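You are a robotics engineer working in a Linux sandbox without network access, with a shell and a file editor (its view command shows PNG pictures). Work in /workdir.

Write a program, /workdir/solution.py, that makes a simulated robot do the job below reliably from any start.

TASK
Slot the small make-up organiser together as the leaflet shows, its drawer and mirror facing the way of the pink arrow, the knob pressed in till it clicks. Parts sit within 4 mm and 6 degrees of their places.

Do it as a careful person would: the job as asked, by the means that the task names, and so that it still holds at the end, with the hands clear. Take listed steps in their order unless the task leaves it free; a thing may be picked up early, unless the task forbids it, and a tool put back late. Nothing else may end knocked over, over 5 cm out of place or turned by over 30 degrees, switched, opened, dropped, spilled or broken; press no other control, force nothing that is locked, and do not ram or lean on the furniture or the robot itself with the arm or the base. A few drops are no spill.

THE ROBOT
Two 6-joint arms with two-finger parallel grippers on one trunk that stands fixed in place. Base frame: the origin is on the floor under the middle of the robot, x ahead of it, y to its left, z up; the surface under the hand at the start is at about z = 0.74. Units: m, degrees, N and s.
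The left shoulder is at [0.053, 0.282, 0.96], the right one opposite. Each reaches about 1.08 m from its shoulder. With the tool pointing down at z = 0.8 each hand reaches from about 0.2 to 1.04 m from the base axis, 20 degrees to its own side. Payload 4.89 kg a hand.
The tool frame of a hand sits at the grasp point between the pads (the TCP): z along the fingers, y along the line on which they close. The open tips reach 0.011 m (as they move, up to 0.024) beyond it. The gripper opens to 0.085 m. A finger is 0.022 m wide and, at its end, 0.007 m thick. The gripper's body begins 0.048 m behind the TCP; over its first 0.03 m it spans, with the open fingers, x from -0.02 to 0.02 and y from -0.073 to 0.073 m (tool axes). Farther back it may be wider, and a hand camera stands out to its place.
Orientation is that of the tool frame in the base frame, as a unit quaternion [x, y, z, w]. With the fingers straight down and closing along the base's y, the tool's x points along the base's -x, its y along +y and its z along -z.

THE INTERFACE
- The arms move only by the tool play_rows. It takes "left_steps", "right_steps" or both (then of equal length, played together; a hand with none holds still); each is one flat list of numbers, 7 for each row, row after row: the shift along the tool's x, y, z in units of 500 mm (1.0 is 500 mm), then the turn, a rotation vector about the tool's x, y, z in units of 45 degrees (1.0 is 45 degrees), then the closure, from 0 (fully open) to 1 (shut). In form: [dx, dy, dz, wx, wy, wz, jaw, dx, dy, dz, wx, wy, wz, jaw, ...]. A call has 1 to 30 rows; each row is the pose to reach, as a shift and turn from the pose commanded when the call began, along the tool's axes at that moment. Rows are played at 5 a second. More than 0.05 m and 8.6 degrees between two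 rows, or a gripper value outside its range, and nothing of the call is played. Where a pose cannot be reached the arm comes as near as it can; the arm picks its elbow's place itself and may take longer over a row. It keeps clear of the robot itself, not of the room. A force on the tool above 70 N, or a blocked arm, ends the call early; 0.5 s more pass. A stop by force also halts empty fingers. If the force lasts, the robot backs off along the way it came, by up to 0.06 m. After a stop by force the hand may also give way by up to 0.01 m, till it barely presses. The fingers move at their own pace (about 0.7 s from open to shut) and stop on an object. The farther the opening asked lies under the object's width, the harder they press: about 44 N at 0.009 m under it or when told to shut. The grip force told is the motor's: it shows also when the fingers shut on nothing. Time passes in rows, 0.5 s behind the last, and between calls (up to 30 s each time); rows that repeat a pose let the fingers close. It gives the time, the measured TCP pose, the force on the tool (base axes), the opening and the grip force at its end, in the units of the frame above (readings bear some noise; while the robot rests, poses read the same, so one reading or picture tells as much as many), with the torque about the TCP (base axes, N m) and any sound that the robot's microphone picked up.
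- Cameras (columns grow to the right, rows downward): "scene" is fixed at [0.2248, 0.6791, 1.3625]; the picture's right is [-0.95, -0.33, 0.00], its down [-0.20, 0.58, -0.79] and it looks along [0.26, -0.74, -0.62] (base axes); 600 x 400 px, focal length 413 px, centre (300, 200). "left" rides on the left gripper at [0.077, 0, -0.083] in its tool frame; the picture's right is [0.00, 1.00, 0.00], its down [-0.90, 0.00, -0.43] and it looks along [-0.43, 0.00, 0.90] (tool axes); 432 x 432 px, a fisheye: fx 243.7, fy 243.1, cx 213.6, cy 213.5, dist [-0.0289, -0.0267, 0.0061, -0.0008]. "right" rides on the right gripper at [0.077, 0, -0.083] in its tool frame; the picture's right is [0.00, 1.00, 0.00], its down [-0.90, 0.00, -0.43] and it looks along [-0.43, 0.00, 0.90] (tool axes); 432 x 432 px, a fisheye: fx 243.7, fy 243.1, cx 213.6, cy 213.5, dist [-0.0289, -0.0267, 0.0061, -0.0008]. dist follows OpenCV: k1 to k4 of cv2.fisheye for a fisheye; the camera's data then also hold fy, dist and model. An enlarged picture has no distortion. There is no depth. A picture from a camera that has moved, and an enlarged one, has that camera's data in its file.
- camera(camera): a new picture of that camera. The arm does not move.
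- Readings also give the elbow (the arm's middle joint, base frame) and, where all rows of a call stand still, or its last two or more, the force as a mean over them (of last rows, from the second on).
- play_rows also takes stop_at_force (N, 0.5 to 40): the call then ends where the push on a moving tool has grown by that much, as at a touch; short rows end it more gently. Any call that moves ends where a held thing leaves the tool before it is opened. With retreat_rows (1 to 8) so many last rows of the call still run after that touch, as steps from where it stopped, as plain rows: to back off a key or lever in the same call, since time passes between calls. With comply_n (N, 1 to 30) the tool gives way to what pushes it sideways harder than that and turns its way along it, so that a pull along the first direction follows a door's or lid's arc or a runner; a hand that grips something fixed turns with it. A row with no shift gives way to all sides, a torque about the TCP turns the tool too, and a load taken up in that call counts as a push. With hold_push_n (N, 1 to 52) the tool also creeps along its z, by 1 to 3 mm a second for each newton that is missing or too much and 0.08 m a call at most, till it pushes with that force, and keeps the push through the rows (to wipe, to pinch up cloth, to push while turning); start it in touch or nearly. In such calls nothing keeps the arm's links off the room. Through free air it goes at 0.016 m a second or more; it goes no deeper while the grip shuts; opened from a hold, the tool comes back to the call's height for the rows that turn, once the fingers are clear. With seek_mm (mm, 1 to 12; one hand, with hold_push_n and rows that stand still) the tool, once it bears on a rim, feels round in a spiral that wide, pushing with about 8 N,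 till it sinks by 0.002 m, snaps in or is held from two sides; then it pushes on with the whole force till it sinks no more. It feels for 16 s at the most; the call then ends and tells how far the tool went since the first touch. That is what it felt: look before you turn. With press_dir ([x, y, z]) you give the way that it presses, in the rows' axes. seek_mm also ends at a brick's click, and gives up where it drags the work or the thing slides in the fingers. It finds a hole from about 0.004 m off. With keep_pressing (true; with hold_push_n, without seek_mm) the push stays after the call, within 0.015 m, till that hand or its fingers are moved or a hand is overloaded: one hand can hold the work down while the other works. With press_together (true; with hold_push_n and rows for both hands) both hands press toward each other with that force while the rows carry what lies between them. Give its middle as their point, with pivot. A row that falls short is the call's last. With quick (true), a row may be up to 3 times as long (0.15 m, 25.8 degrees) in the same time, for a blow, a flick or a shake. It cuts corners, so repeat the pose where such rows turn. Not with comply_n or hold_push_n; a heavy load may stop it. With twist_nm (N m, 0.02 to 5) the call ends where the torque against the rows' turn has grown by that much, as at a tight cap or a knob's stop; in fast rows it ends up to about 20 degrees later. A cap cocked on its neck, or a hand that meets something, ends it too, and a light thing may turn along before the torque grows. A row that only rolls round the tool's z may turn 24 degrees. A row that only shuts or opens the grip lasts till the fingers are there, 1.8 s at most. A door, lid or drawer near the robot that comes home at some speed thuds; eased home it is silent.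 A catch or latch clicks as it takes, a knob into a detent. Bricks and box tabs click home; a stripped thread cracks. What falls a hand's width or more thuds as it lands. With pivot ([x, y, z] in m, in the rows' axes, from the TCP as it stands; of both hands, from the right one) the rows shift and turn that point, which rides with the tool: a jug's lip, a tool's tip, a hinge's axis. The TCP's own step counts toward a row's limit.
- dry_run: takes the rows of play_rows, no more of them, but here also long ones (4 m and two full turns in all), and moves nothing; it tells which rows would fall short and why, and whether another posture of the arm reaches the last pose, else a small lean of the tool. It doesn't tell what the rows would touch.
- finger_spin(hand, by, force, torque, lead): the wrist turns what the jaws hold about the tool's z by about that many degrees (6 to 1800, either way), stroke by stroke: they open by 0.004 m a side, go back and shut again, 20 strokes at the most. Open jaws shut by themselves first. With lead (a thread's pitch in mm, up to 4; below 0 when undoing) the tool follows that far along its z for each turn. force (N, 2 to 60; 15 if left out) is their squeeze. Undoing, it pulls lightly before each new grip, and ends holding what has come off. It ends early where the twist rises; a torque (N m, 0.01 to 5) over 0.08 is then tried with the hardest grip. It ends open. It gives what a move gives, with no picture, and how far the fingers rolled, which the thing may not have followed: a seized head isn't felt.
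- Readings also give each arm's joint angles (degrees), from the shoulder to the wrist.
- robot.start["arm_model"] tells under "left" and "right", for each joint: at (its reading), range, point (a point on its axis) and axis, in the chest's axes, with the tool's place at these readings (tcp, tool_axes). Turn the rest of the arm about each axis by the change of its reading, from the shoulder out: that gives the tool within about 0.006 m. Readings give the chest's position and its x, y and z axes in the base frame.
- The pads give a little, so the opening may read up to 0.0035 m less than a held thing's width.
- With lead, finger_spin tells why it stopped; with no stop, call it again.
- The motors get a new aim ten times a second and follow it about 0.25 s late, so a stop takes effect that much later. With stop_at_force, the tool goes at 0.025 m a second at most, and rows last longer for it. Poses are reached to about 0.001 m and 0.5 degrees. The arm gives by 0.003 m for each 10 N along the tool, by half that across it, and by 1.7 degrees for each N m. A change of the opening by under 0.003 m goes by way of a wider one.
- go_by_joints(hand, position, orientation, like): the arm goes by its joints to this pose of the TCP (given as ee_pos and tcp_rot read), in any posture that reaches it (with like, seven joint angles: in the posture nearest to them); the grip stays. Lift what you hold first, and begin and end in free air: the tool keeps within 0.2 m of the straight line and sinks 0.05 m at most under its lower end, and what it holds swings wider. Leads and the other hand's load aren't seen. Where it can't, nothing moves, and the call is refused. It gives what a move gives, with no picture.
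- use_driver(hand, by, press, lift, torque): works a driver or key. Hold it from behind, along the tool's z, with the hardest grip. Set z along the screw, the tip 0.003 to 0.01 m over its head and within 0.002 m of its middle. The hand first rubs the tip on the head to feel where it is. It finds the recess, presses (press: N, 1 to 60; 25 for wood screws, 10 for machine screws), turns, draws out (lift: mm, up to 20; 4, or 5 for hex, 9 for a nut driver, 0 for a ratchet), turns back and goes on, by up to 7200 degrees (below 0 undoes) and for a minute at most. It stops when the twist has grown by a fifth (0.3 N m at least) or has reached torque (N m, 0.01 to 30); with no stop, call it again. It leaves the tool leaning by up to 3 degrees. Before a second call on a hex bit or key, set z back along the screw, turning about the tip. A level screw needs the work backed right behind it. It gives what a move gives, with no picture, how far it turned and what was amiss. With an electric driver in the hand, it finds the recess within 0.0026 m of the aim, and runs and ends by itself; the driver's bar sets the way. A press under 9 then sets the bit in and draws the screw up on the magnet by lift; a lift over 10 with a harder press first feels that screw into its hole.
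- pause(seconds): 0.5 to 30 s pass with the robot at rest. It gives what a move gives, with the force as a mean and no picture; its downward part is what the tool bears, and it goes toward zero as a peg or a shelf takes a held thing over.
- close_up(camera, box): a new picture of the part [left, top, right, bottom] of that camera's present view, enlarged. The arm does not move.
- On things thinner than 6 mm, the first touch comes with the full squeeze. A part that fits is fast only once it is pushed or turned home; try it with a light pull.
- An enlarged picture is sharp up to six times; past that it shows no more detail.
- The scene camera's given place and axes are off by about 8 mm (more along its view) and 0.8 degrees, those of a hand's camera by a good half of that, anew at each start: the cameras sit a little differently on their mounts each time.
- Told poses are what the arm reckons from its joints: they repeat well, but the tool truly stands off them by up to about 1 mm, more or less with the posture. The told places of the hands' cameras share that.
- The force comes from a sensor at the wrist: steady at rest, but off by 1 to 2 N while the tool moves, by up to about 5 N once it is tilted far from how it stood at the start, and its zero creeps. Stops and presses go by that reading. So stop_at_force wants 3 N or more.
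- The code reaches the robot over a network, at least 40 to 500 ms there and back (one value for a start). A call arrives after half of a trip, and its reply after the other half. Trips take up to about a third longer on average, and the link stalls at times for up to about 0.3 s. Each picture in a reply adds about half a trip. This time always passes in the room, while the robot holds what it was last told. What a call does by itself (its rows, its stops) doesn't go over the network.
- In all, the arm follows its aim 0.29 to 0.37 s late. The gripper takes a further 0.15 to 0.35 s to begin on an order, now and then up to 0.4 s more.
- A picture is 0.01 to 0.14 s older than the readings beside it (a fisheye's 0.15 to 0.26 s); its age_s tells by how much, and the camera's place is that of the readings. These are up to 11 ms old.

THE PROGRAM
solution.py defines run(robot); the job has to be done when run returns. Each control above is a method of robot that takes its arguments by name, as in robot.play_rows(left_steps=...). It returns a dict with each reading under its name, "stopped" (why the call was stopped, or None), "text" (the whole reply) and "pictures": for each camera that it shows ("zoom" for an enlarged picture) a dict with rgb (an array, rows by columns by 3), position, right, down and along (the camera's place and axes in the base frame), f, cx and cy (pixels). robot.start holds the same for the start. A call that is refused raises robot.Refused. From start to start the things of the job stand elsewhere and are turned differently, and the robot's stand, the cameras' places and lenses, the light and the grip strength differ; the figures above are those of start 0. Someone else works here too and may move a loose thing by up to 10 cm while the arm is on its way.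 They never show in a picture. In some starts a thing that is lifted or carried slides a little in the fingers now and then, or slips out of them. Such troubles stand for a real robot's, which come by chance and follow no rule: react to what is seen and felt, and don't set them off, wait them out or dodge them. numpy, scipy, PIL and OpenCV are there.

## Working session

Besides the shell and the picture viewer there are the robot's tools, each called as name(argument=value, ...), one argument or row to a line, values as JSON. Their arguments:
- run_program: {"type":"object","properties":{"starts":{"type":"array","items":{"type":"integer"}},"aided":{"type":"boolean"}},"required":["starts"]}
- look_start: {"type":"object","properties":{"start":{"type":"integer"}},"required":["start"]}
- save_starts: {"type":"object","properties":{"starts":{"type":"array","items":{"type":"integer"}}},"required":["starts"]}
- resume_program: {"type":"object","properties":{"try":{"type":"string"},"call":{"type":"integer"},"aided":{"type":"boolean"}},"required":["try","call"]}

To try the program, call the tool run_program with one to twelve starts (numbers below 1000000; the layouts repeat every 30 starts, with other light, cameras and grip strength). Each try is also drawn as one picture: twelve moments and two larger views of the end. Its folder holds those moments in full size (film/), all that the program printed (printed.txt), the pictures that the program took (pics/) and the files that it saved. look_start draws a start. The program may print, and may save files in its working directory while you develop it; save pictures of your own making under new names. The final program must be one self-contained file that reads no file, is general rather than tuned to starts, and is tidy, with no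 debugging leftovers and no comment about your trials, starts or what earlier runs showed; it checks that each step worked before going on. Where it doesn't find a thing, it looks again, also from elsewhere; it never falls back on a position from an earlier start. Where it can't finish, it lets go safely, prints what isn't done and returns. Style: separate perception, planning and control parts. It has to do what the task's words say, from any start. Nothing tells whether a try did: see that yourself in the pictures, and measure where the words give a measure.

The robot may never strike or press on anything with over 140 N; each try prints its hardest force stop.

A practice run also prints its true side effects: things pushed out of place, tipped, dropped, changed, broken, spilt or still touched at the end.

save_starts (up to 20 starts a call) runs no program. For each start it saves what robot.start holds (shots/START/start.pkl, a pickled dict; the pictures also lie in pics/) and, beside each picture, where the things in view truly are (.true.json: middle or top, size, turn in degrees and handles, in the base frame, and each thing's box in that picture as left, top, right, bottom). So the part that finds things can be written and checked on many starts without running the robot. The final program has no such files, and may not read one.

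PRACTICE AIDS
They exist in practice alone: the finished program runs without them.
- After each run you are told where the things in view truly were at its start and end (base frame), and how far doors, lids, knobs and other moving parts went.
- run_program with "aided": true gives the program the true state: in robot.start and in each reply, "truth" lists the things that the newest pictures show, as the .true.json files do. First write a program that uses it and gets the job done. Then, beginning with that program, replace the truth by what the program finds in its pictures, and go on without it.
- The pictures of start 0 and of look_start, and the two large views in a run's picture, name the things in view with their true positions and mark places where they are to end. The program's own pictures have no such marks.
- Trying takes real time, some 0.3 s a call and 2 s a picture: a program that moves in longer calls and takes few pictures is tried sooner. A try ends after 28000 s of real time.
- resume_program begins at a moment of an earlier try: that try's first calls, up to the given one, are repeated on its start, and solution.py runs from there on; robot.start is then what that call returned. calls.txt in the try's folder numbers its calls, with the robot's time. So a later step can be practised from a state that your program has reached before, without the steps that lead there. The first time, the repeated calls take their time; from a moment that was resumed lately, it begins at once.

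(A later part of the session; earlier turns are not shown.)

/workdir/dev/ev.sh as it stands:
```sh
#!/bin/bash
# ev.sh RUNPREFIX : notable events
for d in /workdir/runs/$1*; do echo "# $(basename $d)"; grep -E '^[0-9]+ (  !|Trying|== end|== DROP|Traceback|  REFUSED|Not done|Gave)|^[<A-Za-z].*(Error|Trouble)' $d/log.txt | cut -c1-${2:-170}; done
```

run_program(
  starts=[49,51,52,54,55,56,59,63,65,66,67,69],
)

```text
start 49: the program ran to its end; ended at 1041 s after 470 calls; force stops 0; side effects: none; picture: runs/026_start49/film.png
truly, at the start (base frame, m): white organiser floor middle [0.535, -0.026, 0.745], turned -89.0 degrees; low white side middle [0.541, 0.188, 0.789], turned -83.0 degrees; low white side middle [0.58, 0.193, 0.789], turned -83.0 degrees; tall white wall middle [0.62, 0.198, 0.82], turned -83.0 degrees; tall white wall middle [0.66, 0.203, 0.82], turned -83.0 degrees; pink pocket front middle [0.584, -0.269, 0.778], turned -81.0 degrees; lilac divider middle [0.659, -0.258, 0.789], turned -81.0 degrees; pink pocket front middle [0.622, -0.264, 0.778], turned -81.0 degrees; lilac divider middle [0.697, -0.252, 0.789], turned -81.0 degrees; long pink back middle [0.68, -0.033, 0.794], turned -86.0 degrees; small organiser drawer middle [0.43, -0.253, 0.762], turned -82.0 degrees; lilac drawer cover middle [0.409, 0.234, 0.752], turned 67.0 degrees; cat-ear mirror middle [0.547, -0.275, 0.779], turned -81.0 degrees; gold drawer knob middle [0.378, -0.043, 0.751], turned 30.0 degrees; wide panel rack middle [0.6, 0.195, 0.754], turned -83.0 degrees; green muslin cloth middle [0.708, 0.369, 0.757], its own corners [[0.712, 0.467, 0.742], [0.775, 0.449, 0.741], [0.824, 0.317, 0.753], [0.616, 0.356, 0.744]], 31% lying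 open
truly, at the end (base frame, m): white organiser floor middle [0.54, -0.024, 0.745], turned -89.0 degrees; low white side middle [0.541, -0.132, 0.785], turned 1.0 degrees; low white side middle [0.539, 0.083, 0.785], turned 0.0 degrees; tall white wall middle [0.54, -0.067, 0.816], turned 0.0 degrees; tall white wall middle [0.539, 0.018, 0.816], turned 0.0 degrees; pink pocket front middle [0.487, -0.1, 0.774], turned -89.0 degrees; lilac divider middle [0.54, -0.1, 0.785], turned -89.0 degrees; pink pocket front middle [0.485, 0.05, 0.774], turned -89.0 degrees; lilac divider middle [0.539, 0.051, 0.785], turned -89.0 degrees; long pink back middle [0.597, -0.024, 0.798], turned 91.0 degrees; small organiser drawer middle [0.535, -0.024, 0.772], turned -89.0 degrees; lilac drawer cover middle [0.535, -0.024, 0.808], turned -90.0 degrees; cat-ear mirror middle [0.559, -0.024, 0.874], turned -90.0 degrees; gold drawer knob middle [0.469, -0.025, 0.772], turned -89.0 degrees; narrow panel rack middle [0.623, -0.263, 0.754], turned -82.0 degrees; green muslin cloth middle [0.708, 0.369, 0.757], its own corners [[0.712, 0.467, 0.742], [0.775, 0.449, 0.741], [0.824, 0.317, 0.753], [0.616, 0.356, 0.744]], 31% lying open

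start 51: the program ran to its end; ended at 861 s after 456 calls; force stops 0; side effects: none; picture: runs/026_start51/film.png
truly, at the start (base frame, m): white organiser floor middle [0.402, -0.002, 0.745], turned -95.0 degrees; low white side middle [0.441, 0.252, 0.789], turned -110.0 degrees; low white side middle [0.479, 0.239, 0.789], turned -110.0 degrees; tall white wall middle [0.516, 0.225, 0.82], turned -110.0 degrees; tall white wall middle [0.554, 0.212, 0.82], turned -110.0 degrees; pink pocket front middle [0.466, -0.231, 0.778], turned -81.0 degrees; lilac divider middle [0.541, -0.219, 0.789], turned -81.0 degrees; pink pocket front middle [0.504, -0.225, 0.778], turned -81.0 degrees; lilac divider middle [0.579, -0.213, 0.789], turned -81.0 degrees; long pink back middle [0.551, 0.003, 0.794], turned -88.0 degrees; small organiser drawer middle [0.289, -0.225, 0.762], turned -103.0 degrees; lilac drawer cover middle [0.315, 0.318, 0.752], turned -172.0 degrees; cat-ear mirror middle [0.429, -0.237, 0.779], turned -81.0 degrees; gold drawer knob middle [0.504, -0.073, 0.751], turned 85.0 degrees; wide panel rack middle [0.497, 0.232, 0.754], turned -110.0 degrees; leaflet middle [0.754, 0.017, 0.873], turned -83.0 degrees
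truly, at the end (base frame, m): white organiser floor middle [0.41, -0.003, 0.745], turned -95.0 degrees; low white side middle [0.4, -0.11, 0.785], turned -5.0 degrees; low white side middle [0.419, 0.104, 0.785], turned -5.0 degrees; tall white wall middle [0.406, -0.046, 0.816], turned -5.0 degrees; tall white wall middle [0.413, 0.039, 0.816], turned -5.0 degrees; pink pocket front middle [0.349, -0.073, 0.774], turned -95.0 degrees; lilac divider middle [0.403, -0.078, 0.785], turned -95.0 degrees; pink pocket front middle [0.363, 0.077, 0.774], turned -95.0 degrees; lilac divider middle [0.416, 0.072, 0.785], turned -95.0 degrees; long pink back middle [0.466, -0.008, 0.798], turned 85.0 degrees; small organiser drawer middle [0.405, -0.002, 0.772], turned -95.0 degrees; lilac drawer cover middle [0.404, -0.003, 0.808], turned -95.0 degrees; cat-ear mirror middle [0.428, -0.005, 0.874], turned -95.0 degrees; gold drawer knob middle [0.339, 0.004, 0.772], turned -95.0 degrees; wide panel rack middle [0.497, 0.232, 0.754], turned -110.0 degrees; narrow panel rack middle [0.503, -0.225, 0.754], turned -81.0 degrees

start 52: the program ran to its end; ended at 901 s after 459 calls; force stops 0; side effects: none; picture: runs/026_start52/film.png
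truly, at the start (base frame, m): white organiser floor middle [0.454, 0.055, 0.745], turned -93.0 degrees; low white side middle [0.456, 0.279, 0.789], turned -91.0 degrees; low white side middle [0.496, 0.279, 0.789], turned -91.0 degrees; tall white wall middle [0.536, 0.279, 0.82], turned -91.0 degrees; tall white wall middle [0.576, 0.278, 0.82], turned -91.0 degrees; pink pocket front middle [0.486, -0.168, 0.778], turned -84.0 degrees; lilac divider middle [0.562, -0.161, 0.789], turned -84.0 degrees; pink pocket front middle [0.524, -0.165, 0.778], turned -84.0 degrees; lilac divider middle [0.6, -0.157, 0.789], turned -84.0 degrees; long pink back middle [0.614, 0.041, 0.794], turned -88.0 degrees; small organiser drawer middle [0.347, -0.181, 0.762], turned -95.0 degrees; lilac drawer cover middle [0.349, 0.338, 0.752], turned -168.0 degrees; cat-ear mirror middle [0.448, -0.172, 0.779], turned -84.0 degrees; gold drawer knob middle [0.559, 0.042, 0.751], turned 103.0 degrees; wide panel rack middle [0.516, 0.279, 0.754], turned -91.0 degrees; narrow panel rack middle [0.524, -0.165, 0.754], turned -84.0 degrees
truly, at the end (base frame, m): white organiser floor middle [0.46, 0.055, 0.745], turned -92.0 degrees; low white side middle [0.456, -0.053, 0.785], turned -2.0 degrees; low white side middle [0.463, 0.162, 0.785], turned -2.0 degrees; tall white wall middle [0.459, 0.012, 0.816], turned -2.0 degrees; tall white wall middle [0.462, 0.097, 0.816], turned -2.0 degrees; pink pocket front middle [0.404, -0.019, 0.774], turned -92.0 degrees; lilac divider middle [0.458, -0.02, 0.785], turned 88.0 degrees; pink pocket front middle [0.409, 0.132, 0.774], turned -92.0 degrees; lilac divider middle [0.463, 0.13, 0.785], turned -92.0 degrees; long pink back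 middle [0.517, 0.053, 0.798], turned -92.0 degrees; small organiser drawer middle [0.455, 0.056, 0.772], turned -92.0 degrees; lilac drawer cover middle [0.455, 0.055, 0.808], turned -92.0 degrees; cat-ear mirror middle [0.479, 0.054, 0.874], turned -92.0 degrees; gold drawer knob middle [0.389, 0.058, 0.772], turned -92.0 degrees; narrow panel rack middle [0.525, -0.165, 0.754], turned -84.0 degrees; wide panel rack middle [0.516, 0.279, 0.754], turned -90.0 degrees

start 54: the program ran to its end; ended at 826 s after 446 calls; force stops 0; side effects: none; picture: runs/026_start54/film.png
truly, at the start (base frame, m): white organiser floor middle [0.433, 0.006, 0.745], turned -88.0 degrees; low white side middle [0.405, 0.262, 0.789], turned -109.0 degrees; low white side middle [0.442, 0.248, 0.789], turned -109.0 degrees; tall white wall middle [0.48, 0.235, 0.82], turned -109.0 degrees; tall white wall middle [0.518, 0.222, 0.82], turned -109.0 degrees; pink pocket front middle [0.458, -0.191, 0.778], turned -92.0 degrees; lilac divider middle [0.534, -0.194, 0.789], turned -92.0 degrees; pink pocket front middle [0.496, -0.192, 0.778], turned -92.0 degrees; lilac divider middle [0.572, -0.195, 0.789], turned -92.0 degrees; long pink back middle [0.548, -0.005, 0.794], turned -90.0 degrees; small organiser drawer middle [0.286, -0.221, 0.762], turned -78.0 degrees; lilac drawer cover middle [0.29, 0.231, 0.752], turned 5.0 degrees; cat-ear mirror middle [0.42, -0.19, 0.779], turned -92.0 degrees; gold drawer knob middle [0.23, 0.008, 0.751], turned 125.0 degrees; wide panel rack middle [0.461, 0.242, 0.754], turned -109.0 degrees; long panel rack middle [0.548, -0.005, 0.752], turned -90.0 degrees
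truly, at the end (base frame, m): white organiser floor middle [0.442, 0.007, 0.745], turned -88.0 degrees; low white side middle [0.446, -0.1, 0.785], turned 2.0 degrees; low white side middle [0.437, 0.115, 0.785], turned 2.0 degrees; tall white wall middle [0.444, -0.035, 0.816], turned 2.0 degrees; tall white wall middle [0.44, 0.05, 0.816], turned 2.0 degrees; pink pocket front middle [0.391, -0.07, 0.774], turned -88.0 degrees; lilac divider middle [0.445, -0.068, 0.785], turned -88.0 degrees; pink pocket front middle [0.385, 0.08, 0.774], turned -88.0 degrees; lilac divider middle [0.439, 0.083, 0.785], turned -88.0 degrees; long pink back middle [0.499, 0.01, 0.798], turned -88.0 degrees; small organiser drawer middle [0.437, 0.007, 0.772], turned -88.0 degrees; lilac drawer cover middle [0.436, 0.007, 0.808], turned -88.0 degrees; cat-ear mirror middle [0.461, 0.007, 0.874], turned -88.0 degrees; gold drawer knob middle [0.371, 0.004, 0.772], turned -88.0 degrees; green muslin cloth middle [0.608, 0.419, 0.757], its own corners [[0.612, 0.517, 0.742], [0.675, 0.499, 0.741], [0.724, 0.367, 0.753], [0.516, 0.406, 0.744]], 31% lying open; wide panel rack middle [0.461, 0.242, 0.754], turned -109.0 degrees

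start 55: the program ran to its end; ended at 815 s after 449 calls; force stops 0; side effects: none; picture: runs/026_start55/film.png
truly, at the start (base frame, m): white organiser floor middle [0.473, 0.049, 0.745], turned -92.0 degrees; low white side middle [0.48, 0.282, 0.789], turned -99.0 degrees; low white side middle [0.519, 0.276, 0.789], turned -99.0 degrees; tall white wall middle [0.559, 0.27, 0.82], turned -99.0 degrees; tall white wall middle [0.598, 0.263, 0.82], turned -99.0 degrees; pink pocket front middle [0.496, -0.143, 0.778], turned -85.0 degrees; lilac divider middle [0.572, -0.137, 0.789], turned -85.0 degrees; pink pocket front middle [0.534, -0.14, 0.778], turned -85.0 degrees; lilac divider middle [0.61, -0.134, 0.789], turned -85.0 degrees; long pink back middle [0.607, 0.05, 0.794], turned -91.0 degrees; small organiser drawer middle [0.348, -0.183, 0.762], turned -95.0 degrees; lilac drawer cover middle [0.359, 0.271, 0.752], turned 137.0 degrees; cat-ear mirror middle [0.458, -0.146, 0.779], turned -85.0 degrees; gold drawer knob middle [0.292, 0.067, 0.751], turned 147.0 degrees; wide panel rack middle [0.539, 0.273, 0.754], turned -99.0 degrees; narrow panel rack middle [0.534, -0.14, 0.754], turned -85.0 degrees
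truly, at the end (base frame, m): white organiser floor middle [0.479, 0.048, 0.745], turned -92.0 degrees; low white side middle [0.476, -0.06, 0.785], turned -2.0 degrees; low white side middle [0.482, 0.155, 0.785], turned -2.0 degrees; tall white wall middle [0.478, 0.005, 0.816], turned -2.0 degrees; tall white wall middle [0.48, 0.09, 0.816], turned -1.0 degrees; pink pocket front middle [0.423, -0.026, 0.774], turned -92.0 degrees; lilac divider middle [0.477, -0.027, 0.785], turned -92.0 degrees; pink pocket front middle [0.427, 0.124, 0.774], turned -91.0 degrees; lilac divider middle [0.481, 0.123, 0.785], turned -91.0 degrees; long pink back middle [0.536, 0.046, 0.798], turned -92.0 degrees; small organiser drawer middle [0.474, 0.048, 0.772], turned -92.0 degrees; lilac drawer cover middle [0.474, 0.048, 0.808], turned -91.0 degrees; cat-ear mirror middle [0.498, 0.047, 0.874], turned -91.0 degrees; gold drawer knob middle [0.408, 0.049, 0.772], turned 88.0 degrees; wide panel rack middle [0.539, 0.273, 0.754], turned -99.0 degrees; narrow panel rack middle [0.534, -0.14, 0.754], turned -85.0 degrees

start 56: the program ran to its end; ended at 310 s after 213 calls; force stops 0; side effects: og knob on the floor; picture: runs/026_start56/film.png
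truly, at the start (base frame, m): white organiser floor middle [0.536, -0.105, 0.745], turned -89.0 degrees; low white side middle [0.529, 0.114, 0.789], turned -85.0 degrees; low white side middle [0.569, 0.118, 0.789], turned -85.0 degrees; tall white wall middle [0.609, 0.122, 0.82], turned -85.0 degrees; tall white wall middle [0.649, 0.125, 0.82], turned -85.0 degrees; pink pocket front middle [0.559, -0.316, 0.778], turned -97.0 degrees; lilac divider middle [0.635, -0.325, 0.789], turned -97.0 degrees; pink pocket front middle [0.597, -0.321, 0.778], turned -97.0 degrees; lilac divider middle [0.672, -0.33, 0.789], turned -97.0 degrees; long pink back middle [0.678, -0.13, 0.794], turned -100.0 degrees; small organiser drawer middle [0.414, -0.309, 0.762], turned -76.0 degrees; lilac drawer cover middle [0.413, 0.13, 0.752], turned -67.0 degrees; cat-ear mirror middle [0.521, -0.312, 0.779], turned -97.0 degrees; gold drawer knob middle [0.383, 0.002, 0.751], turned 18.0 degrees; narrow panel rack middle [0.597, -0.321, 0.754], turned -97.0 degrees; wide panel rack middle [0.589, 0.12, 0.754], turned -85.0 degrees
truly, at the end (base frame, m): white organiser floor middle [0.536, -0.105, 0.745], turned -89.0 degrees; low white side middle [0.529, 0.114, 0.789], turned -85.0 degrees; low white side middle [0.569, 0.118, 0.789], turned -85.0 degrees; tall white wall middle [0.609, 0.122, 0.82], turned -85.0 degrees; tall white wall middle [0.649, 0.125, 0.82], turned -85.0 degrees; pink pocket front middle [0.559, -0.316, 0.778], turned -97.0 degrees; lilac divider middle [0.635, -0.325, 0.789], turned -97.0 degrees; pink pocket front middle [0.597, -0.321, 0.778], turned -97.0 degrees; lilac divider middle [0.672, -0.33, 0.789], turned -97.0 degrees; long pink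 back middle [0.678, -0.13, 0.794], turned -100.0 degrees; small organiser drawer middle [0.414, -0.309, 0.762], turned -76.0 degrees; lilac drawer cover middle [0.413, 0.13, 0.752], turned -67.0 degrees; cat-ear mirror middle [0.521, -0.312, 0.779], turned -97.0 degrees; gold drawer knob middle [0.278, 0.159, 0.008], turned 141.0 degrees; narrow panel rack middle [0.597, -0.321, 0.754], turned -97.0 degrees; wide panel rack middle [0.589, 0.12, 0.754], turned -85.0 degrees

start 59: the program ran to its end; ended at 1164 s after 524 calls; force stops 0; side effects: none; picture: runs/026_start59/film.png
truly, at the start (base frame, m): white organiser floor middle [0.395, -0.001, 0.745], turned -93.0 degrees; low white side middle [0.432, 0.249, 0.789], turned -97.0 degrees; low white side middle [0.472, 0.244, 0.789], turned -97.0 degrees; tall white wall middle [0.511, 0.239, 0.82], turned -97.0 degrees; tall white wall middle [0.551, 0.235, 0.82], turned -97.0 degrees; pink pocket front middle [0.447, -0.228, 0.778], turned -94.0 degrees; lilac divider middle [0.523, -0.233, 0.789], turned -94.0 degrees; pink pocket front middle [0.485, -0.23, 0.778], turned -94.0 degrees; lilac divider middle [0.561, -0.236, 0.789], turned -94.0 degrees; long pink back middle [0.579, 0.016, 0.794], turned -100.0 degrees; small organiser drawer middle [0.29, -0.202, 0.762], turned -75.0 degrees; lilac drawer cover middle [0.295, 0.288, 0.752], turned -109.0 degrees; cat-ear mirror middle [0.409, -0.225, 0.779], turned -94.0 degrees; gold drawer knob middle [0.506, -0.135, 0.751], turned -119.0 degrees; wide panel rack middle [0.492, 0.242, 0.754], turned -97.0 degrees; green muslin cloth middle [0.608, 0.419, 0.757], its own corners [[0.612, 0.517, 0.742], [0.675, 0.499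, 0.741], [0.724, 0.367, 0.753], [0.516, 0.406, 0.744]], 31% lying open
truly, at the end (base frame, m): white organiser floor middle [0.402, -0.002, 0.745], turned -94.0 degrees; low white side middle [0.393, -0.109, 0.785], turned -4.0 degrees; low white side middle [0.409, 0.105, 0.785], turned -4.0 degrees; tall white wall middle [0.399, -0.044, 0.816], turned -4.0 degrees; tall white wall middle [0.405, 0.041, 0.816], turned -4.0 degrees; pink pocket front middle [0.342, -0.073, 0.774], turned -94.0 degrees; lilac divider middle [0.396, -0.077, 0.785], turned -95.0 degrees; pink pocket front middle [0.353, 0.077, 0.774], turned -94.0 degrees; lilac divider middle [0.407, 0.073, 0.785], turned -94.0 degrees; long pink back middle [0.458, -0.006, 0.798], turned 86.0 degrees; small organiser drawer middle [0.397, -0.002, 0.772], turned -94.0 degrees; lilac drawer cover middle [0.396, -0.001, 0.808], turned -94.0 degrees; cat-ear mirror middle [0.421, -0.003, 0.874], turned -94.0 degrees; gold drawer knob middle [0.331, 0.003, 0.772], turned 86.0 degrees; wide panel rack middle [0.491, 0.242, 0.754], turned -97.0 degrees; narrow panel rack middle [0.486, -0.23, 0.754], turned -94.0 degrees

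start 63: the program ran to its end; ended at 827 s after 447 calls; force stops 0; side effects: none; picture: runs/026_start63/film.png
truly, at the start (base frame, m): white organiser floor middle [0.415, -0.005, 0.745], turned -90.0 degrees; low white side middle [0.462, 0.218, 0.789], turned -96.0 degrees; low white side middle [0.502, 0.214, 0.789], turned -96.0 degrees; tall white wall middle [0.541, 0.209, 0.82], turned -96.0 degrees; tall white wall middle [0.581, 0.205, 0.82], turned -96.0 degrees; pink pocket front middle [0.455, -0.198, 0.778], turned -85.0 degrees; lilac divider middle [0.531, -0.191, 0.789], turned -85.0 degrees; pink pocket front middle [0.493, -0.194, 0.778], turned -85.0 degrees; lilac divider middle [0.569, -0.187, 0.789], turned -85.0 degrees; long pink back middle [0.558, -0.005, 0.794], turned -84.0 degrees; small organiser drawer middle [0.283, -0.2, 0.762], turned -100.0 degrees; lilac drawer cover middle [0.346, 0.244, 0.752], turned 16.0 degrees; cat-ear mirror middle [0.417, -0.201, 0.779], turned -85.0 degrees; gold drawer knob middle [0.323, -0.296, 0.751], turned -152.0 degrees; pink eyeshadow pan middle [0.594, -0.518, 0.747], turned -93.0 degrees; green eyeshadow pan middle [0.66, -0.518, 0.747], turned -84.0 degrees
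truly, at the end (base frame, m): white organiser floor middle [0.421, -0.006, 0.745], turned -91.0 degrees; low white side middle [0.42, -0.113, 0.785], turned -1.0 degrees; low white side middle [0.423, 0.102, 0.785], turned -1.0 degrees; tall white wall middle [0.42, -0.048, 0.816], turned -1.0 degrees; tall white wall middle [0.422, 0.037, 0.816], turned -1.0 degrees; pink pocket front middle [0.366, -0.08, 0.774], turned -91.0 degrees; lilac divider middle [0.42, -0.081, 0.785], turned -91.0 degrees; pink pocket front middle [0.368, 0.07, 0.774], turned -91.0 degrees; lilac divider middle [0.422, 0.07, 0.785], turned -91.0 degrees; long pink back middle [0.478, -0.007, 0.798], turned 89.0 degrees; small organiser drawer middle [0.416, -0.005, 0.772], turned -91.0 degrees; lilac drawer cover middle [0.415, -0.006, 0.808], turned -91.0 degrees; cat-ear mirror middle [0.44, -0.006, 0.874], turned -91.0 degrees; gold drawer knob middle [0.35, -0.004, 0.772], turned -91.0 degrees; wide panel rack middle [0.522, 0.211, 0.754], turned -96.0 degrees; narrow panel rack middle [0.494, -0.194, 0.754], turned -85.0 degrees

start 65: the program ran to its end; ended at 930 s after 456 calls; force stops 0; side effects: none; picture: runs/026_start65/film.png
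truly, at the start (base frame, m): white organiser floor middle [0.432, -0.003, 0.745], turned -88.0 degrees; low white side middle [0.459, 0.218, 0.789], turned -79.0 degrees; low white side middle [0.498, 0.225, 0.789], turned -79.0 degrees; tall white wall middle [0.537, 0.233, 0.82], turned -79.0 degrees; tall white wall middle [0.577, 0.24, 0.82], turned -79.0 degrees; pink pocket front middle [0.475, -0.228, 0.778], turned -89.0 degrees; lilac divider middle [0.551, -0.227, 0.789], turned -89.0 degrees; pink pocket front middle [0.513, -0.227, 0.778], turned -89.0 degrees; lilac divider middle [0.589, -0.226, 0.789], turned -89.0 degrees; long pink back middle [0.582, -0.004, 0.794], turned -92.0 degrees; small organiser drawer middle [0.337, -0.193, 0.762], turned -96.0 degrees; lilac drawer cover middle [0.343, 0.248, 0.752], turned -18.0 degrees; cat-ear mirror middle [0.437, -0.229, 0.779], turned -89.0 degrees; gold drawer knob middle [0.299, 0.0, 0.751], turned 69.0 degrees; green muslin cloth middle [0.608, 0.419, 0.757], its own corners [[0.612, 0.517, 0.742], [0.675, 0.499, 0.741], [0.724, 0.367, 0.753], [0.516, 0.406, 0.744]], 31% lying open; narrow panel rack middle [0.513, -0.227, 0.754], turned -89.0 degrees
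truly, at the end (base frame, m): white organiser floor middle [0.439, -0.003, 0.745], turned -88.0 degrees; low white side middle [0.443, -0.111, 0.785], turned 2.0 degrees; low white side middle [0.435, 0.104, 0.785], turned 2.0 degrees; tall white wall middle [0.441, -0.046, 0.816], turned 2.0 degrees; tall white wall middle [0.438, 0.039, 0.816], turned 2.0 degrees; pink pocket front middle [0.388, -0.08, 0.774], turned -88.0 degrees; lilac divider middle [0.442, -0.078, 0.785], turned -88.0 degrees; pink pocket front middle [0.382, 0.07, 0.774], turned -88.0 degrees; lilac divider middle [0.436, 0.072, 0.785], turned -88.0 degrees; long pink back middle [0.496, -0.001, 0.798], turned -88.0 degrees; small organiser drawer middle [0.434, -0.002, 0.772], turned -88.0 degrees; lilac drawer cover middle [0.434, -0.003, 0.808], turned -88.0 degrees; cat-ear mirror middle [0.458, -0.002, 0.874], turned -88.0 degrees; gold drawer knob middle [0.368, -0.005, 0.772], turned -88.0 degrees; narrow panel rack middle [0.513, -0.227, 0.754], turned -89.0 degrees; wide panel rack middle [0.518, 0.229, 0.754], turned -80.0 degrees

start 66: the program ran to its end; ended at 944 s after 450 calls; force stops 0; side effects: none; picture: runs/026_start66/film.png
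truly, at the start (base frame, m): white organiser floor middle [0.41, -0.019, 0.745], turned -91.0 degrees; low white side middle [0.466, 0.201, 0.789], turned -89.0 degrees; low white side middle [0.506, 0.201, 0.789], turned -89.0 degrees; tall white wall middle [0.546, 0.202, 0.82], turned -89.0 degrees; tall white wall middle [0.586, 0.203, 0.82], turned -89.0 degrees; pink pocket front middle [0.44, -0.205, 0.778], turned -90.0 degrees; lilac divider middle [0.516, -0.205, 0.789], turned -90.0 degrees; pink pocket front middle [0.478, -0.205, 0.778], turned -90.0 degrees; lilac divider middle [0.554, -0.205, 0.789], turned -90.0 degrees; long pink back middle [0.53, -0.008, 0.794], turned -86.0 degrees; small organiser drawer middle [0.284, -0.216, 0.762], turned -89.0 degrees; lilac drawer cover middle [0.304, 0.218, 0.752], turned 114.0 degrees; cat-ear mirror middle [0.402, -0.205, 0.779], turned -90.0 degrees; gold drawer knob middle [0.398, -0.288, 0.751], turned -156.0 degrees; leaflet middle [0.751, 0.02, 0.873], turned -93.0 degrees; wide panel rack middle [0.526, 0.202, 0.754], turned -89.0 degrees
truly, at the end (base frame, m): white organiser floor middle [0.417, -0.021, 0.745], turned -91.0 degrees; low white side middle [0.416, -0.129, 0.785], turned 0.0 degrees; low white side middle [0.418, 0.087, 0.785], turned 0.0 degrees; tall white wall middle [0.417, -0.064, 0.816], turned 0.0 degrees; tall white wall middle [0.418, 0.022, 0.816], turned -1.0 degrees; pink pocket front middle [0.363, -0.096, 0.774], turned -91.0 degrees; lilac divider middle [0.417, -0.096, 0.785], turned -91.0 degrees; pink pocket front middle [0.364, 0.055, 0.774], turned -91.0 degrees; lilac divider middle [0.418, 0.054, 0.785], turned -90.0 degrees; long pink back middle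 [0.475, -0.022, 0.798], turned 89.0 degrees; small organiser drawer middle [0.413, -0.022, 0.772], turned -90.0 degrees; lilac drawer cover middle [0.412, -0.021, 0.808], turned -90.0 degrees; cat-ear mirror middle [0.437, -0.022, 0.874], turned -90.0 degrees; gold drawer knob middle [0.346, -0.021, 0.772], turned -90.0 degrees; wide panel rack middle [0.526, 0.202, 0.754], turned -89.0 degrees; narrow panel rack middle [0.479, -0.205, 0.754], turned -90.0 degrees

start 67: the program ran to its end; ended at 1289 s after 554 calls; force stops 0; side effects: none; picture: runs/026_start67/film.png
truly, at the start (base frame, m): white organiser floor middle [0.414, -0.121, 0.745], turned -98.0 degrees; low white side middle [0.427, 0.139, 0.789], turned -83.0 degrees; low white side middle [0.466, 0.144, 0.789], turned -83.0 degrees; tall white wall middle [0.506, 0.149, 0.82], turned -83.0 degrees; tall white wall middle [0.546, 0.154, 0.82], turned -83.0 degrees; pink pocket front middle [0.45, -0.322, 0.778], turned -87.0 degrees; lilac divider middle [0.526, -0.318, 0.789], turned -87.0 degrees; pink pocket front middle [0.488, -0.32, 0.778], turned -87.0 degrees; lilac divider middle [0.564, -0.316, 0.789], turned -87.0 degrees; long pink back middle [0.553, -0.099, 0.794], turned -94.0 degrees; small organiser drawer middle [0.304, -0.326, 0.762], turned -76.0 degrees; lilac drawer cover middle [0.301, 0.18, 0.752], turned -151.0 degrees; cat-ear mirror middle [0.412, -0.323, 0.779], turned -87.0 degrees; gold drawer knob middle [0.42, 0.031, 0.751], turned 127.0 degrees; leaflet middle [0.727, -0.072, 0.873], turned -87.0 degrees; wide panel rack middle [0.486, 0.146, 0.754], turned -83.0 degrees
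truly, at the end (base frame, m): white organiser floor middle [0.419, -0.125, 0.745], turned -97.0 degrees; low white side middle [0.406, -0.231, 0.785], turned -7.0 degrees; low white side middle [0.431, -0.018, 0.785], turned -7.0 degrees; tall white wall middle [0.414, -0.167, 0.816], turned -7.0 degrees; tall white wall middle [0.424, -0.082, 0.816], turned -7.0 degrees; pink pocket front middle [0.357, -0.193, 0.774], turned -97.0 degrees; lilac divider middle [0.41, -0.199, 0.785], turned -97.0 degrees; pink pocket front middle [0.374, -0.044, 0.774], turned -97.0 degrees; lilac divider middle [0.428, -0.05, 0.785], turned -97.0 degrees; long pink back middle [0.476, -0.131, 0.798], turned 83.0 degrees; small organiser drawer middle [0.414, -0.124, 0.772], turned -97.0 degrees; lilac drawer cover middle [0.413, -0.124, 0.808], turned -97.0 degrees; cat-ear mirror middle [0.438, -0.127, 0.874], turned -97.0 degrees; gold drawer knob middle [0.349, -0.117, 0.772], turned -97.0 degrees; narrow panel rack middle [0.486, -0.32, 0.754], turned -87.0 degrees; wide panel rack middle [0.486, 0.146, 0.754], turned -83.0 degrees

start 69: the program ran to its end; ended at 879 s after 449 calls; force stops 0; side effects: none; picture: runs/026_start69/film.png
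truly, at the start (base frame, m): white organiser floor middle [0.413, -0.011, 0.745], turned -86.0 degrees; low white side middle [0.507, 0.233, 0.789], turned -97.0 degrees; low white side middle [0.547, 0.229, 0.789], turned -97.0 degrees; tall white wall middle [0.586, 0.224, 0.82], turned -97.0 degrees; tall white wall middle [0.626, 0.219, 0.82], turned -97.0 degrees; pink pocket front middle [0.439, -0.209, 0.778], turned -94.0 degrees; lilac divider middle [0.515, -0.214, 0.789], turned -94.0 degrees; pink pocket front middle [0.477, -0.212, 0.778], turned -94.0 degrees; lilac divider middle [0.553, -0.217, 0.789], turned -94.0 degrees; long pink back middle [0.571, -0.012, 0.794], turned -85.0 degrees; small organiser drawer middle [0.284, -0.225, 0.762], turned -83.0 degrees; lilac drawer cover middle [0.367, 0.197, 0.752], turned 87.0 degrees; cat-ear mirror middle [0.402, -0.206, 0.779], turned -94.0 degrees; gold drawer knob middle [0.322, -0.005, 0.752], turned -170.0 degrees; wide panel rack middle [0.567, 0.226, 0.754], turned -97.0 degrees; long panel rack middle [0.571, -0.012, 0.752], turned -85.0 degrees
truly, at the end (base frame, m): white organiser floor middle [0.421, -0.011, 0.745], turned -85.0 degrees; low white side middle [0.43, -0.119, 0.785], turned 5.0 degrees; low white side middle [0.413, 0.096, 0.785], turned 5.0 degrees; tall white wall middle [0.425, -0.054, 0.816], turned 5.0 degrees; tall white wall middle [0.418, 0.031, 0.816], turned 5.0 degrees; pink pocket front middle [0.373, -0.09, 0.774], turned -85.0 degrees; lilac divider middle [0.427, -0.086, 0.785], turned -86.0 degrees; pink pocket front middle [0.361, 0.059, 0.774], turned -85.0 degrees; lilac divider middle [0.415, 0.064, 0.785], turned -85.0 degrees; long pink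 back middle [0.478, -0.007, 0.798], turned -85.0 degrees; small organiser drawer middle [0.416, -0.012, 0.772], turned -85.0 degrees; lilac drawer cover middle [0.416, -0.012, 0.808], turned -85.0 degrees; cat-ear mirror middle [0.44, -0.01, 0.874], turned -85.0 degrees; gold drawer knob middle [0.35, -0.017, 0.772], turned -85.0 degrees; wide panel rack middle [0.566, 0.226, 0.754], turned -97.0 degrees; narrow panel rack middle [0.475, -0.211, 0.754], turned -93.0 degrees
```

```bash
cd /workdir; bash dev/ev.sh 026 150; sed -n '/checkpoint.*survey/,$p' runs/026_start56/log.txt | head -24 | cut -c1-250
```

```text
# 026_start49
396   ! t=884.5 heard: snap
396   ! t=884.5 stopped in row 5 (left hand): it sank and bears again, or is held from two sides; the commanded pose is now the measured one
470 == end call 470 t=1039.6 real 1265 cpu 140
# 026_start51
379   ! t=721.7 heard: snap
379   ! t=721.7 stopped in row 5 (left hand): it sank and bears again, or is held from two sides; the commanded pose is now the measured one
456 == end call 456 t=860.5 real 1093 cpu 120
# 026_start52
201 Trying again: the second divider does not stand in its rack as it did.
382   ! t=760.3 heard: snap
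382   ! t=760.3 stopped in row 5 (left hand): it sank and bears again, or is held from two sides; the commanded pose is now the measured one
459 == end call 459 t=900.9 real 1155 cpu 169
# 026_start54
370   ! t=692.4 heard: snap
370   ! t=692.4 stopped in row 5 (left hand): it sank and bears again, or is held from two sides; the commanded pose is now the measured one
446 == end call 446 t=825.6 real 1050 cpu 119
# 026_start55
372   ! t=678.0 heard: snap
372   ! t=678.0 stopped in row 5 (left hand): it sank and bears again, or is held from two sides; the commanded pose is now the measured one
449 == end call 449 t=814.5 real 1066 cpu 122
# 026_start56
64   ! t=108.8 heard: thud
64 Trying again: the knob has slipped out of the fingers.
65   ! t=109.6 stopped in row 1 (left hand): the held thing left the tool; the commanded pose is now the measured one
89 Trying again: the knob is not where it was.
115   ! t=211.8 heard: thud
115 Trying again: the knob has slipped out of the fingers.
116   ! t=212.7 heard: thud
116   ! t=212.7 stopped in row 1 (left hand): the held thing left the tool; the commanded pose is now the measured one
135 Trying again: the knob is nowhere to be seen.
153 Trying again: the knob is nowhere to be seen.
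171 Trying again: the knob is nowhere to be seen.
189 Trying again: the knob is nowhere to be seen.
207 Gave up: the knob is nowhere to be seen
213 == end call 213 t=309.6 real 334 cpu 25
# 026_start59
235 Trying again: the second divider has slipped out of the fingers.
236   ! t=499.5 stopped in row 1 (right hand): the held thing left the tool; the commanded pose is now the measured one
427   ! t=957.4 heard: snap
427   ! t=957.4 stopped in row 5 (right hand): it sank and bears again, or is held from two sides; the commanded pose is now the measured one
446 Trying again: the cover is not where it was.
524 == end call 524 t=1162.9 real 1327 cpu 185
# 026_start63
373   ! t=698.5 heard: snap
373   ! t=698.5 stopped in row 5 (left hand): it sank and bears again, or is held from two sides; the commanded pose is now the measured one
447 == end call 447 t=826.9 real 1078 cpu 117
# 026_start65
343 Trying again: the knob is not where it was.
382   ! t=787.7 heard: snap
382   ! t=787.7 stopped in row 5 (left hand): it sank and bears again, or is held from two sides; the commanded pose is now the measured one
456 == end call 456 t=929.3 real 1150 cpu 124
# 026_start66
375   ! t=793.4 heard: snap
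375   ! t=793.4 stopped in row 5 (left hand): it sank and bears again, or is held from two sides; the commanded pose is now the measured one
450 == end call 450 t=942.6 real 1157 cpu 122
# 026_start67
479   ! t=1125.8 heard: snap
479   ! t=1125.8 stopped in row 5 (left hand): it sank and bears again, or is held from two sides; the commanded pose is now the measured one
554 == end call 554 t=1287.9 real 1532 cpu 166
# 026_start69
375   ! t=738.2 heard: snap
375   ! t=738.2 stopped in row 5 (left hand): it sank and bears again, or is held from two sides; the commanded pose is now the measured one
449 == end call 449 t=878.3 real 1136 cpu 125
44 == checkpoint call 44 t=57.7 survey
45 specks [(0.76, array([0.38, 0.01])), (0.0, array([ 0.38, -0.04])), (0.0, array([0.37, 0.05]))]
53 knob [True, True] [(0.94, [-0.0, 0.0, 1.0]), (0.5, [-0.0, -0.1, -1.0])] 0.73 0.8 [382.6 1.7 756.6 yaw 0.0 tilt 2.1]
55 lay left [374.0 10.2 771.6 yaw -45.0 tilt 30.0] -> [393.4 -20.1 763.8 yaw 60.0 tilt 55.0] [386.4 -32.1 750.4 yaw 143.7 tilt 83.0]
58 knob track 0.81 [-1.02  0.05  0.02 -0.    0.    0.  ]
61 between 0.91 0.75 35
62 grip left 0 0.0148 [-0.5 -0.6  0.9] [-0.21 -0.11 -0.05 -0.12 -0.05  0.11]
64   ! t=108.8 heard: thud
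64 Trying again: the knob has slipped out of the fingers.
65   ! t=109.6 stopped in row 1 (left hand): the held thing left the tool; the commanded pose is now the measured one
69 specks [(0.75, array([ 0.45, -0.02])), (0.0, array([0.44, 0.03])), (0.0, array([ 0.45, -0.08]))]
77 knob [True, True] [(0.98, [-0.6, 0.8, -0.0]), (0.61, [-0.6, 0.3, -0.7])] 0.65 0.2 [446.2 -24.7 747.6 yaw -55.3 tilt 91.7]
81 lay left [443.3 -24.2 766.7 yaw -10.3 tilt 0.0] -> [383.6 -31.1 767.7 yaw -20.0 tilt 0.0] [386.4 -32.1 748.6 yaw -65.0 tilt 91.7]
84 knob track 0.66 [ 0.01  0.48 -0.21  0.   -0.    0.  ]
87 between 1.0 0.86 45
88 grip left 0 0.02 [-0.5  0.1  0.3] [ 0.73 -0.2  -0.11 -0.    0.   -0.08]
89 Trying again: the knob is not where it was.
94 specks [(0.73, array([ 0.44, -0.02])), (0.0, array([ 0.44, -0.07])), (0.0, array([0.44, 0.03]))]
102 knob [True, True] [(0.96, [-0.7, 0.8, -0.0]), (0.58, [-0.6, 0.3, -0.7])] 0.61 0.2 [445.2 -24.1 747.6 yaw -53.7 tilt 92.1]
106 lay left [437.2 -19.3 767.4 yaw -31.2 tilt 20.0] -> [384.9 -30.8 772.0 yaw -40.0 tilt 0.0] [386.4 -32.1 750.2 yaw 142.6 tilt 73.0]
109 knob track 0.65 [-0.01  0.35  0.37  0.    0.    0.  ]
112 between 1.0 0.85 28
113 grip left 0 0.0148 [ 0.3 -0.5  0.5] [-0.46 -0.34  0.15 -0.2  -0.4  -0.04]
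115   ! t=211.8 heard: thud
```

View /workdir/runs/026_start56/film.png

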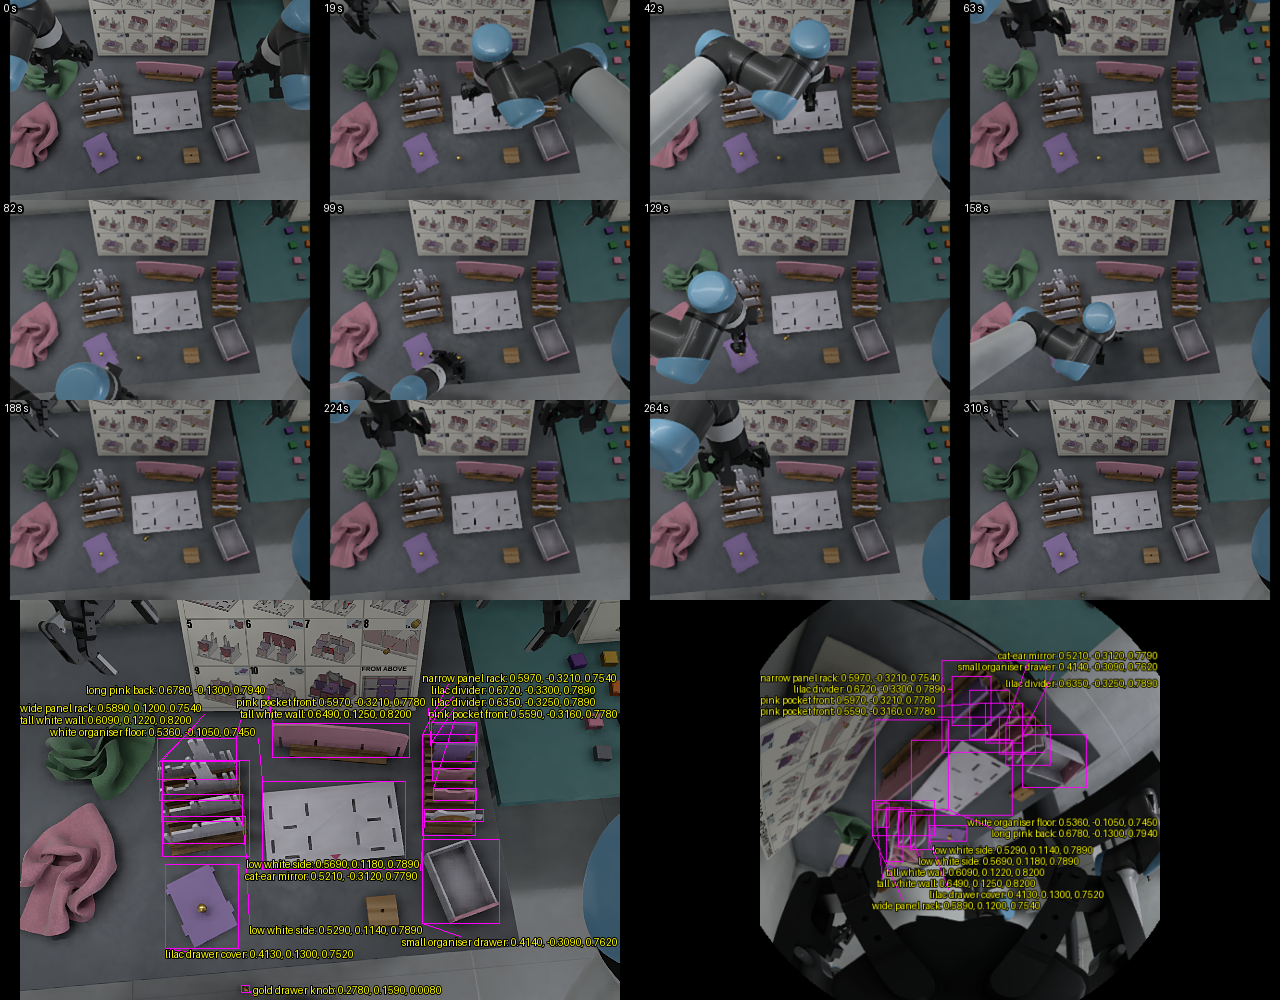

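```bash
cd /workdir && for f in runs/0{1[3-9],2*}_*/log.txt; do awk -v f=$f '/== DROPPED/{d=$1} /slipped out/{ if ($1-d>3) print f, $0}' $f; done | cut -c1-120; sed -n '/second divider/,/first pocket/p' runs/026_start52/log.txt | cut -c1-150 | head -14; grep -E "checkpoint|handover|picking" runs/026_start67/log.txt | cut -c1-140
```

```text
runs/017_start3/log.txt 168 Trying again: the second tall wall has slipped out of the fingers.
runs/017_start3/log.txt 315 Trying again: the first low side has slipped out of the fingers.
runs/017_start5/log.txt 165 Trying again: the first low side has slipped out of the fingers.
runs/018_start1/log.txt 123 Trying again: the second tall wall has slipped out of the fingers.
runs/018_start10/log.txt 267 Trying again: the second pocket front has slipped out of the fingers.
runs/018_start13/log.txt 112 Trying again: the second tall wall has slipped out of the fingers.
runs/018_start8/log.txt 208 Trying again: the second divider has slipped out of the fingers.
runs/024_start35/log.txt 90 Trying again: the first tall wall has slipped out of the fingers.
runs/024_start35/log.txt 474 Trying again: the knob has slipped out of the fingers.
runs/026_start56/log.txt 64 Trying again: the knob has slipped out of the fingers.
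runs/026_start56/log.txt 115 Trying again: the knob has slipped out of the fingers.
runs/026_start59/log.txt 235 Trying again: the second divider has slipped out of the fingers.
198 == checkpoint call 198 t=369.7 next: second divider
201 track narrow rack 0.85 [-0.11 -0.27 -0.04]
201 in rack 0.63 0.79 [5.29]
201 Trying again: the second divider does not stand in its rack as it did.
217 knocked narrow rack [-0.    0.12 -0.09]
217 fallen [294] True 0.87 0.73 [562.2 -160.8 753.9 yaw 95.9 tilt 0.2]
220 between 0.97 0.8 32
223 between 1.0 0.75 32
224 grip right 0.0 0.005 [0.2 0.3 0.1] [-0.54 -0.31 -0.76  0.11 -0.05 -0.05]
232    fits [0.79, 0.77] [0.67, 0.75] [ 0.25 -0.1 ]
232 measure floor [ 0.29 -0.86 -0.47 -0.05] part [ 0.22  0.23 -0.49 -0.06 -0.15 -0.05] miss [ -0.36   1.7  110.94   0.25   0.     0.18] [0, 0, 0, 0]
235 down [-0.29  0.79  0.64  0.25  0.    0.18] True [0.1 0.3 0.5]
238    fits [0.75, 0.75] [0.97, 0.52] [ 0.23 -0.  ]
238 measure floor [-0.3   0.15  0.28  0.18] part [ 0.31  0.04  0.41  0.01 -0.24  0.02] miss [ 0.32  0.44  0.76  0.24 -0.24  0.02] [0, 0, 0, 0]
44 == checkpoint call 44 t=67.6 survey
79 == checkpoint call 79 t=164.7 next: first tall wall
102 == checkpoint call 102 t=216.0 next: second tall wall
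128 == checkpoint call 128 t=273.8 next: first low side
152 == checkpoint call 152 t=330.4 next: second low side
180 == checkpoint call 180 t=393.7 next: first divider
231 == checkpoint call 231 t=527.9 next: second divider
255 == checkpoint call 255 t=586.0 next: first pocket front
280 == checkpoint call 280 t=645.5 next: second pocket front
305 == checkpoint call 305 t=705.8 next: back
361 == checkpoint call 361 t=864.3 next: drawer
389 picking right 78 [315.1 -323.6 770.9 yaw 13.8 tilt 0.0] [[ 0.    0.   -1.  ]
405 handover right 41 [472.9 -90.8 1010.8 yaw -25.8 tilt 45.0] [467.8 -35.2 1049.0 yaw -155.1 tilt 45.0] [[  0.5    0.87  -0.  ]
420 handover left 5 [496.5 -53.3 1025.7 yaw 179.9 tilt 44.9] [443.5 -70.5 1035.7 yaw 22.1 tilt 45.1] [[  0.     0.    -1.  ]
445 == checkpoint call 445 t=1047.6 next: knob
485 == checkpoint call 485 t=1138.3 next: cover
516 == checkpoint call 516 t=1208.5 next: mirror
543 == checkpoint call 543 t=1267.2 next: shut
552 == checkpoint call 552 t=1287.9 end
```

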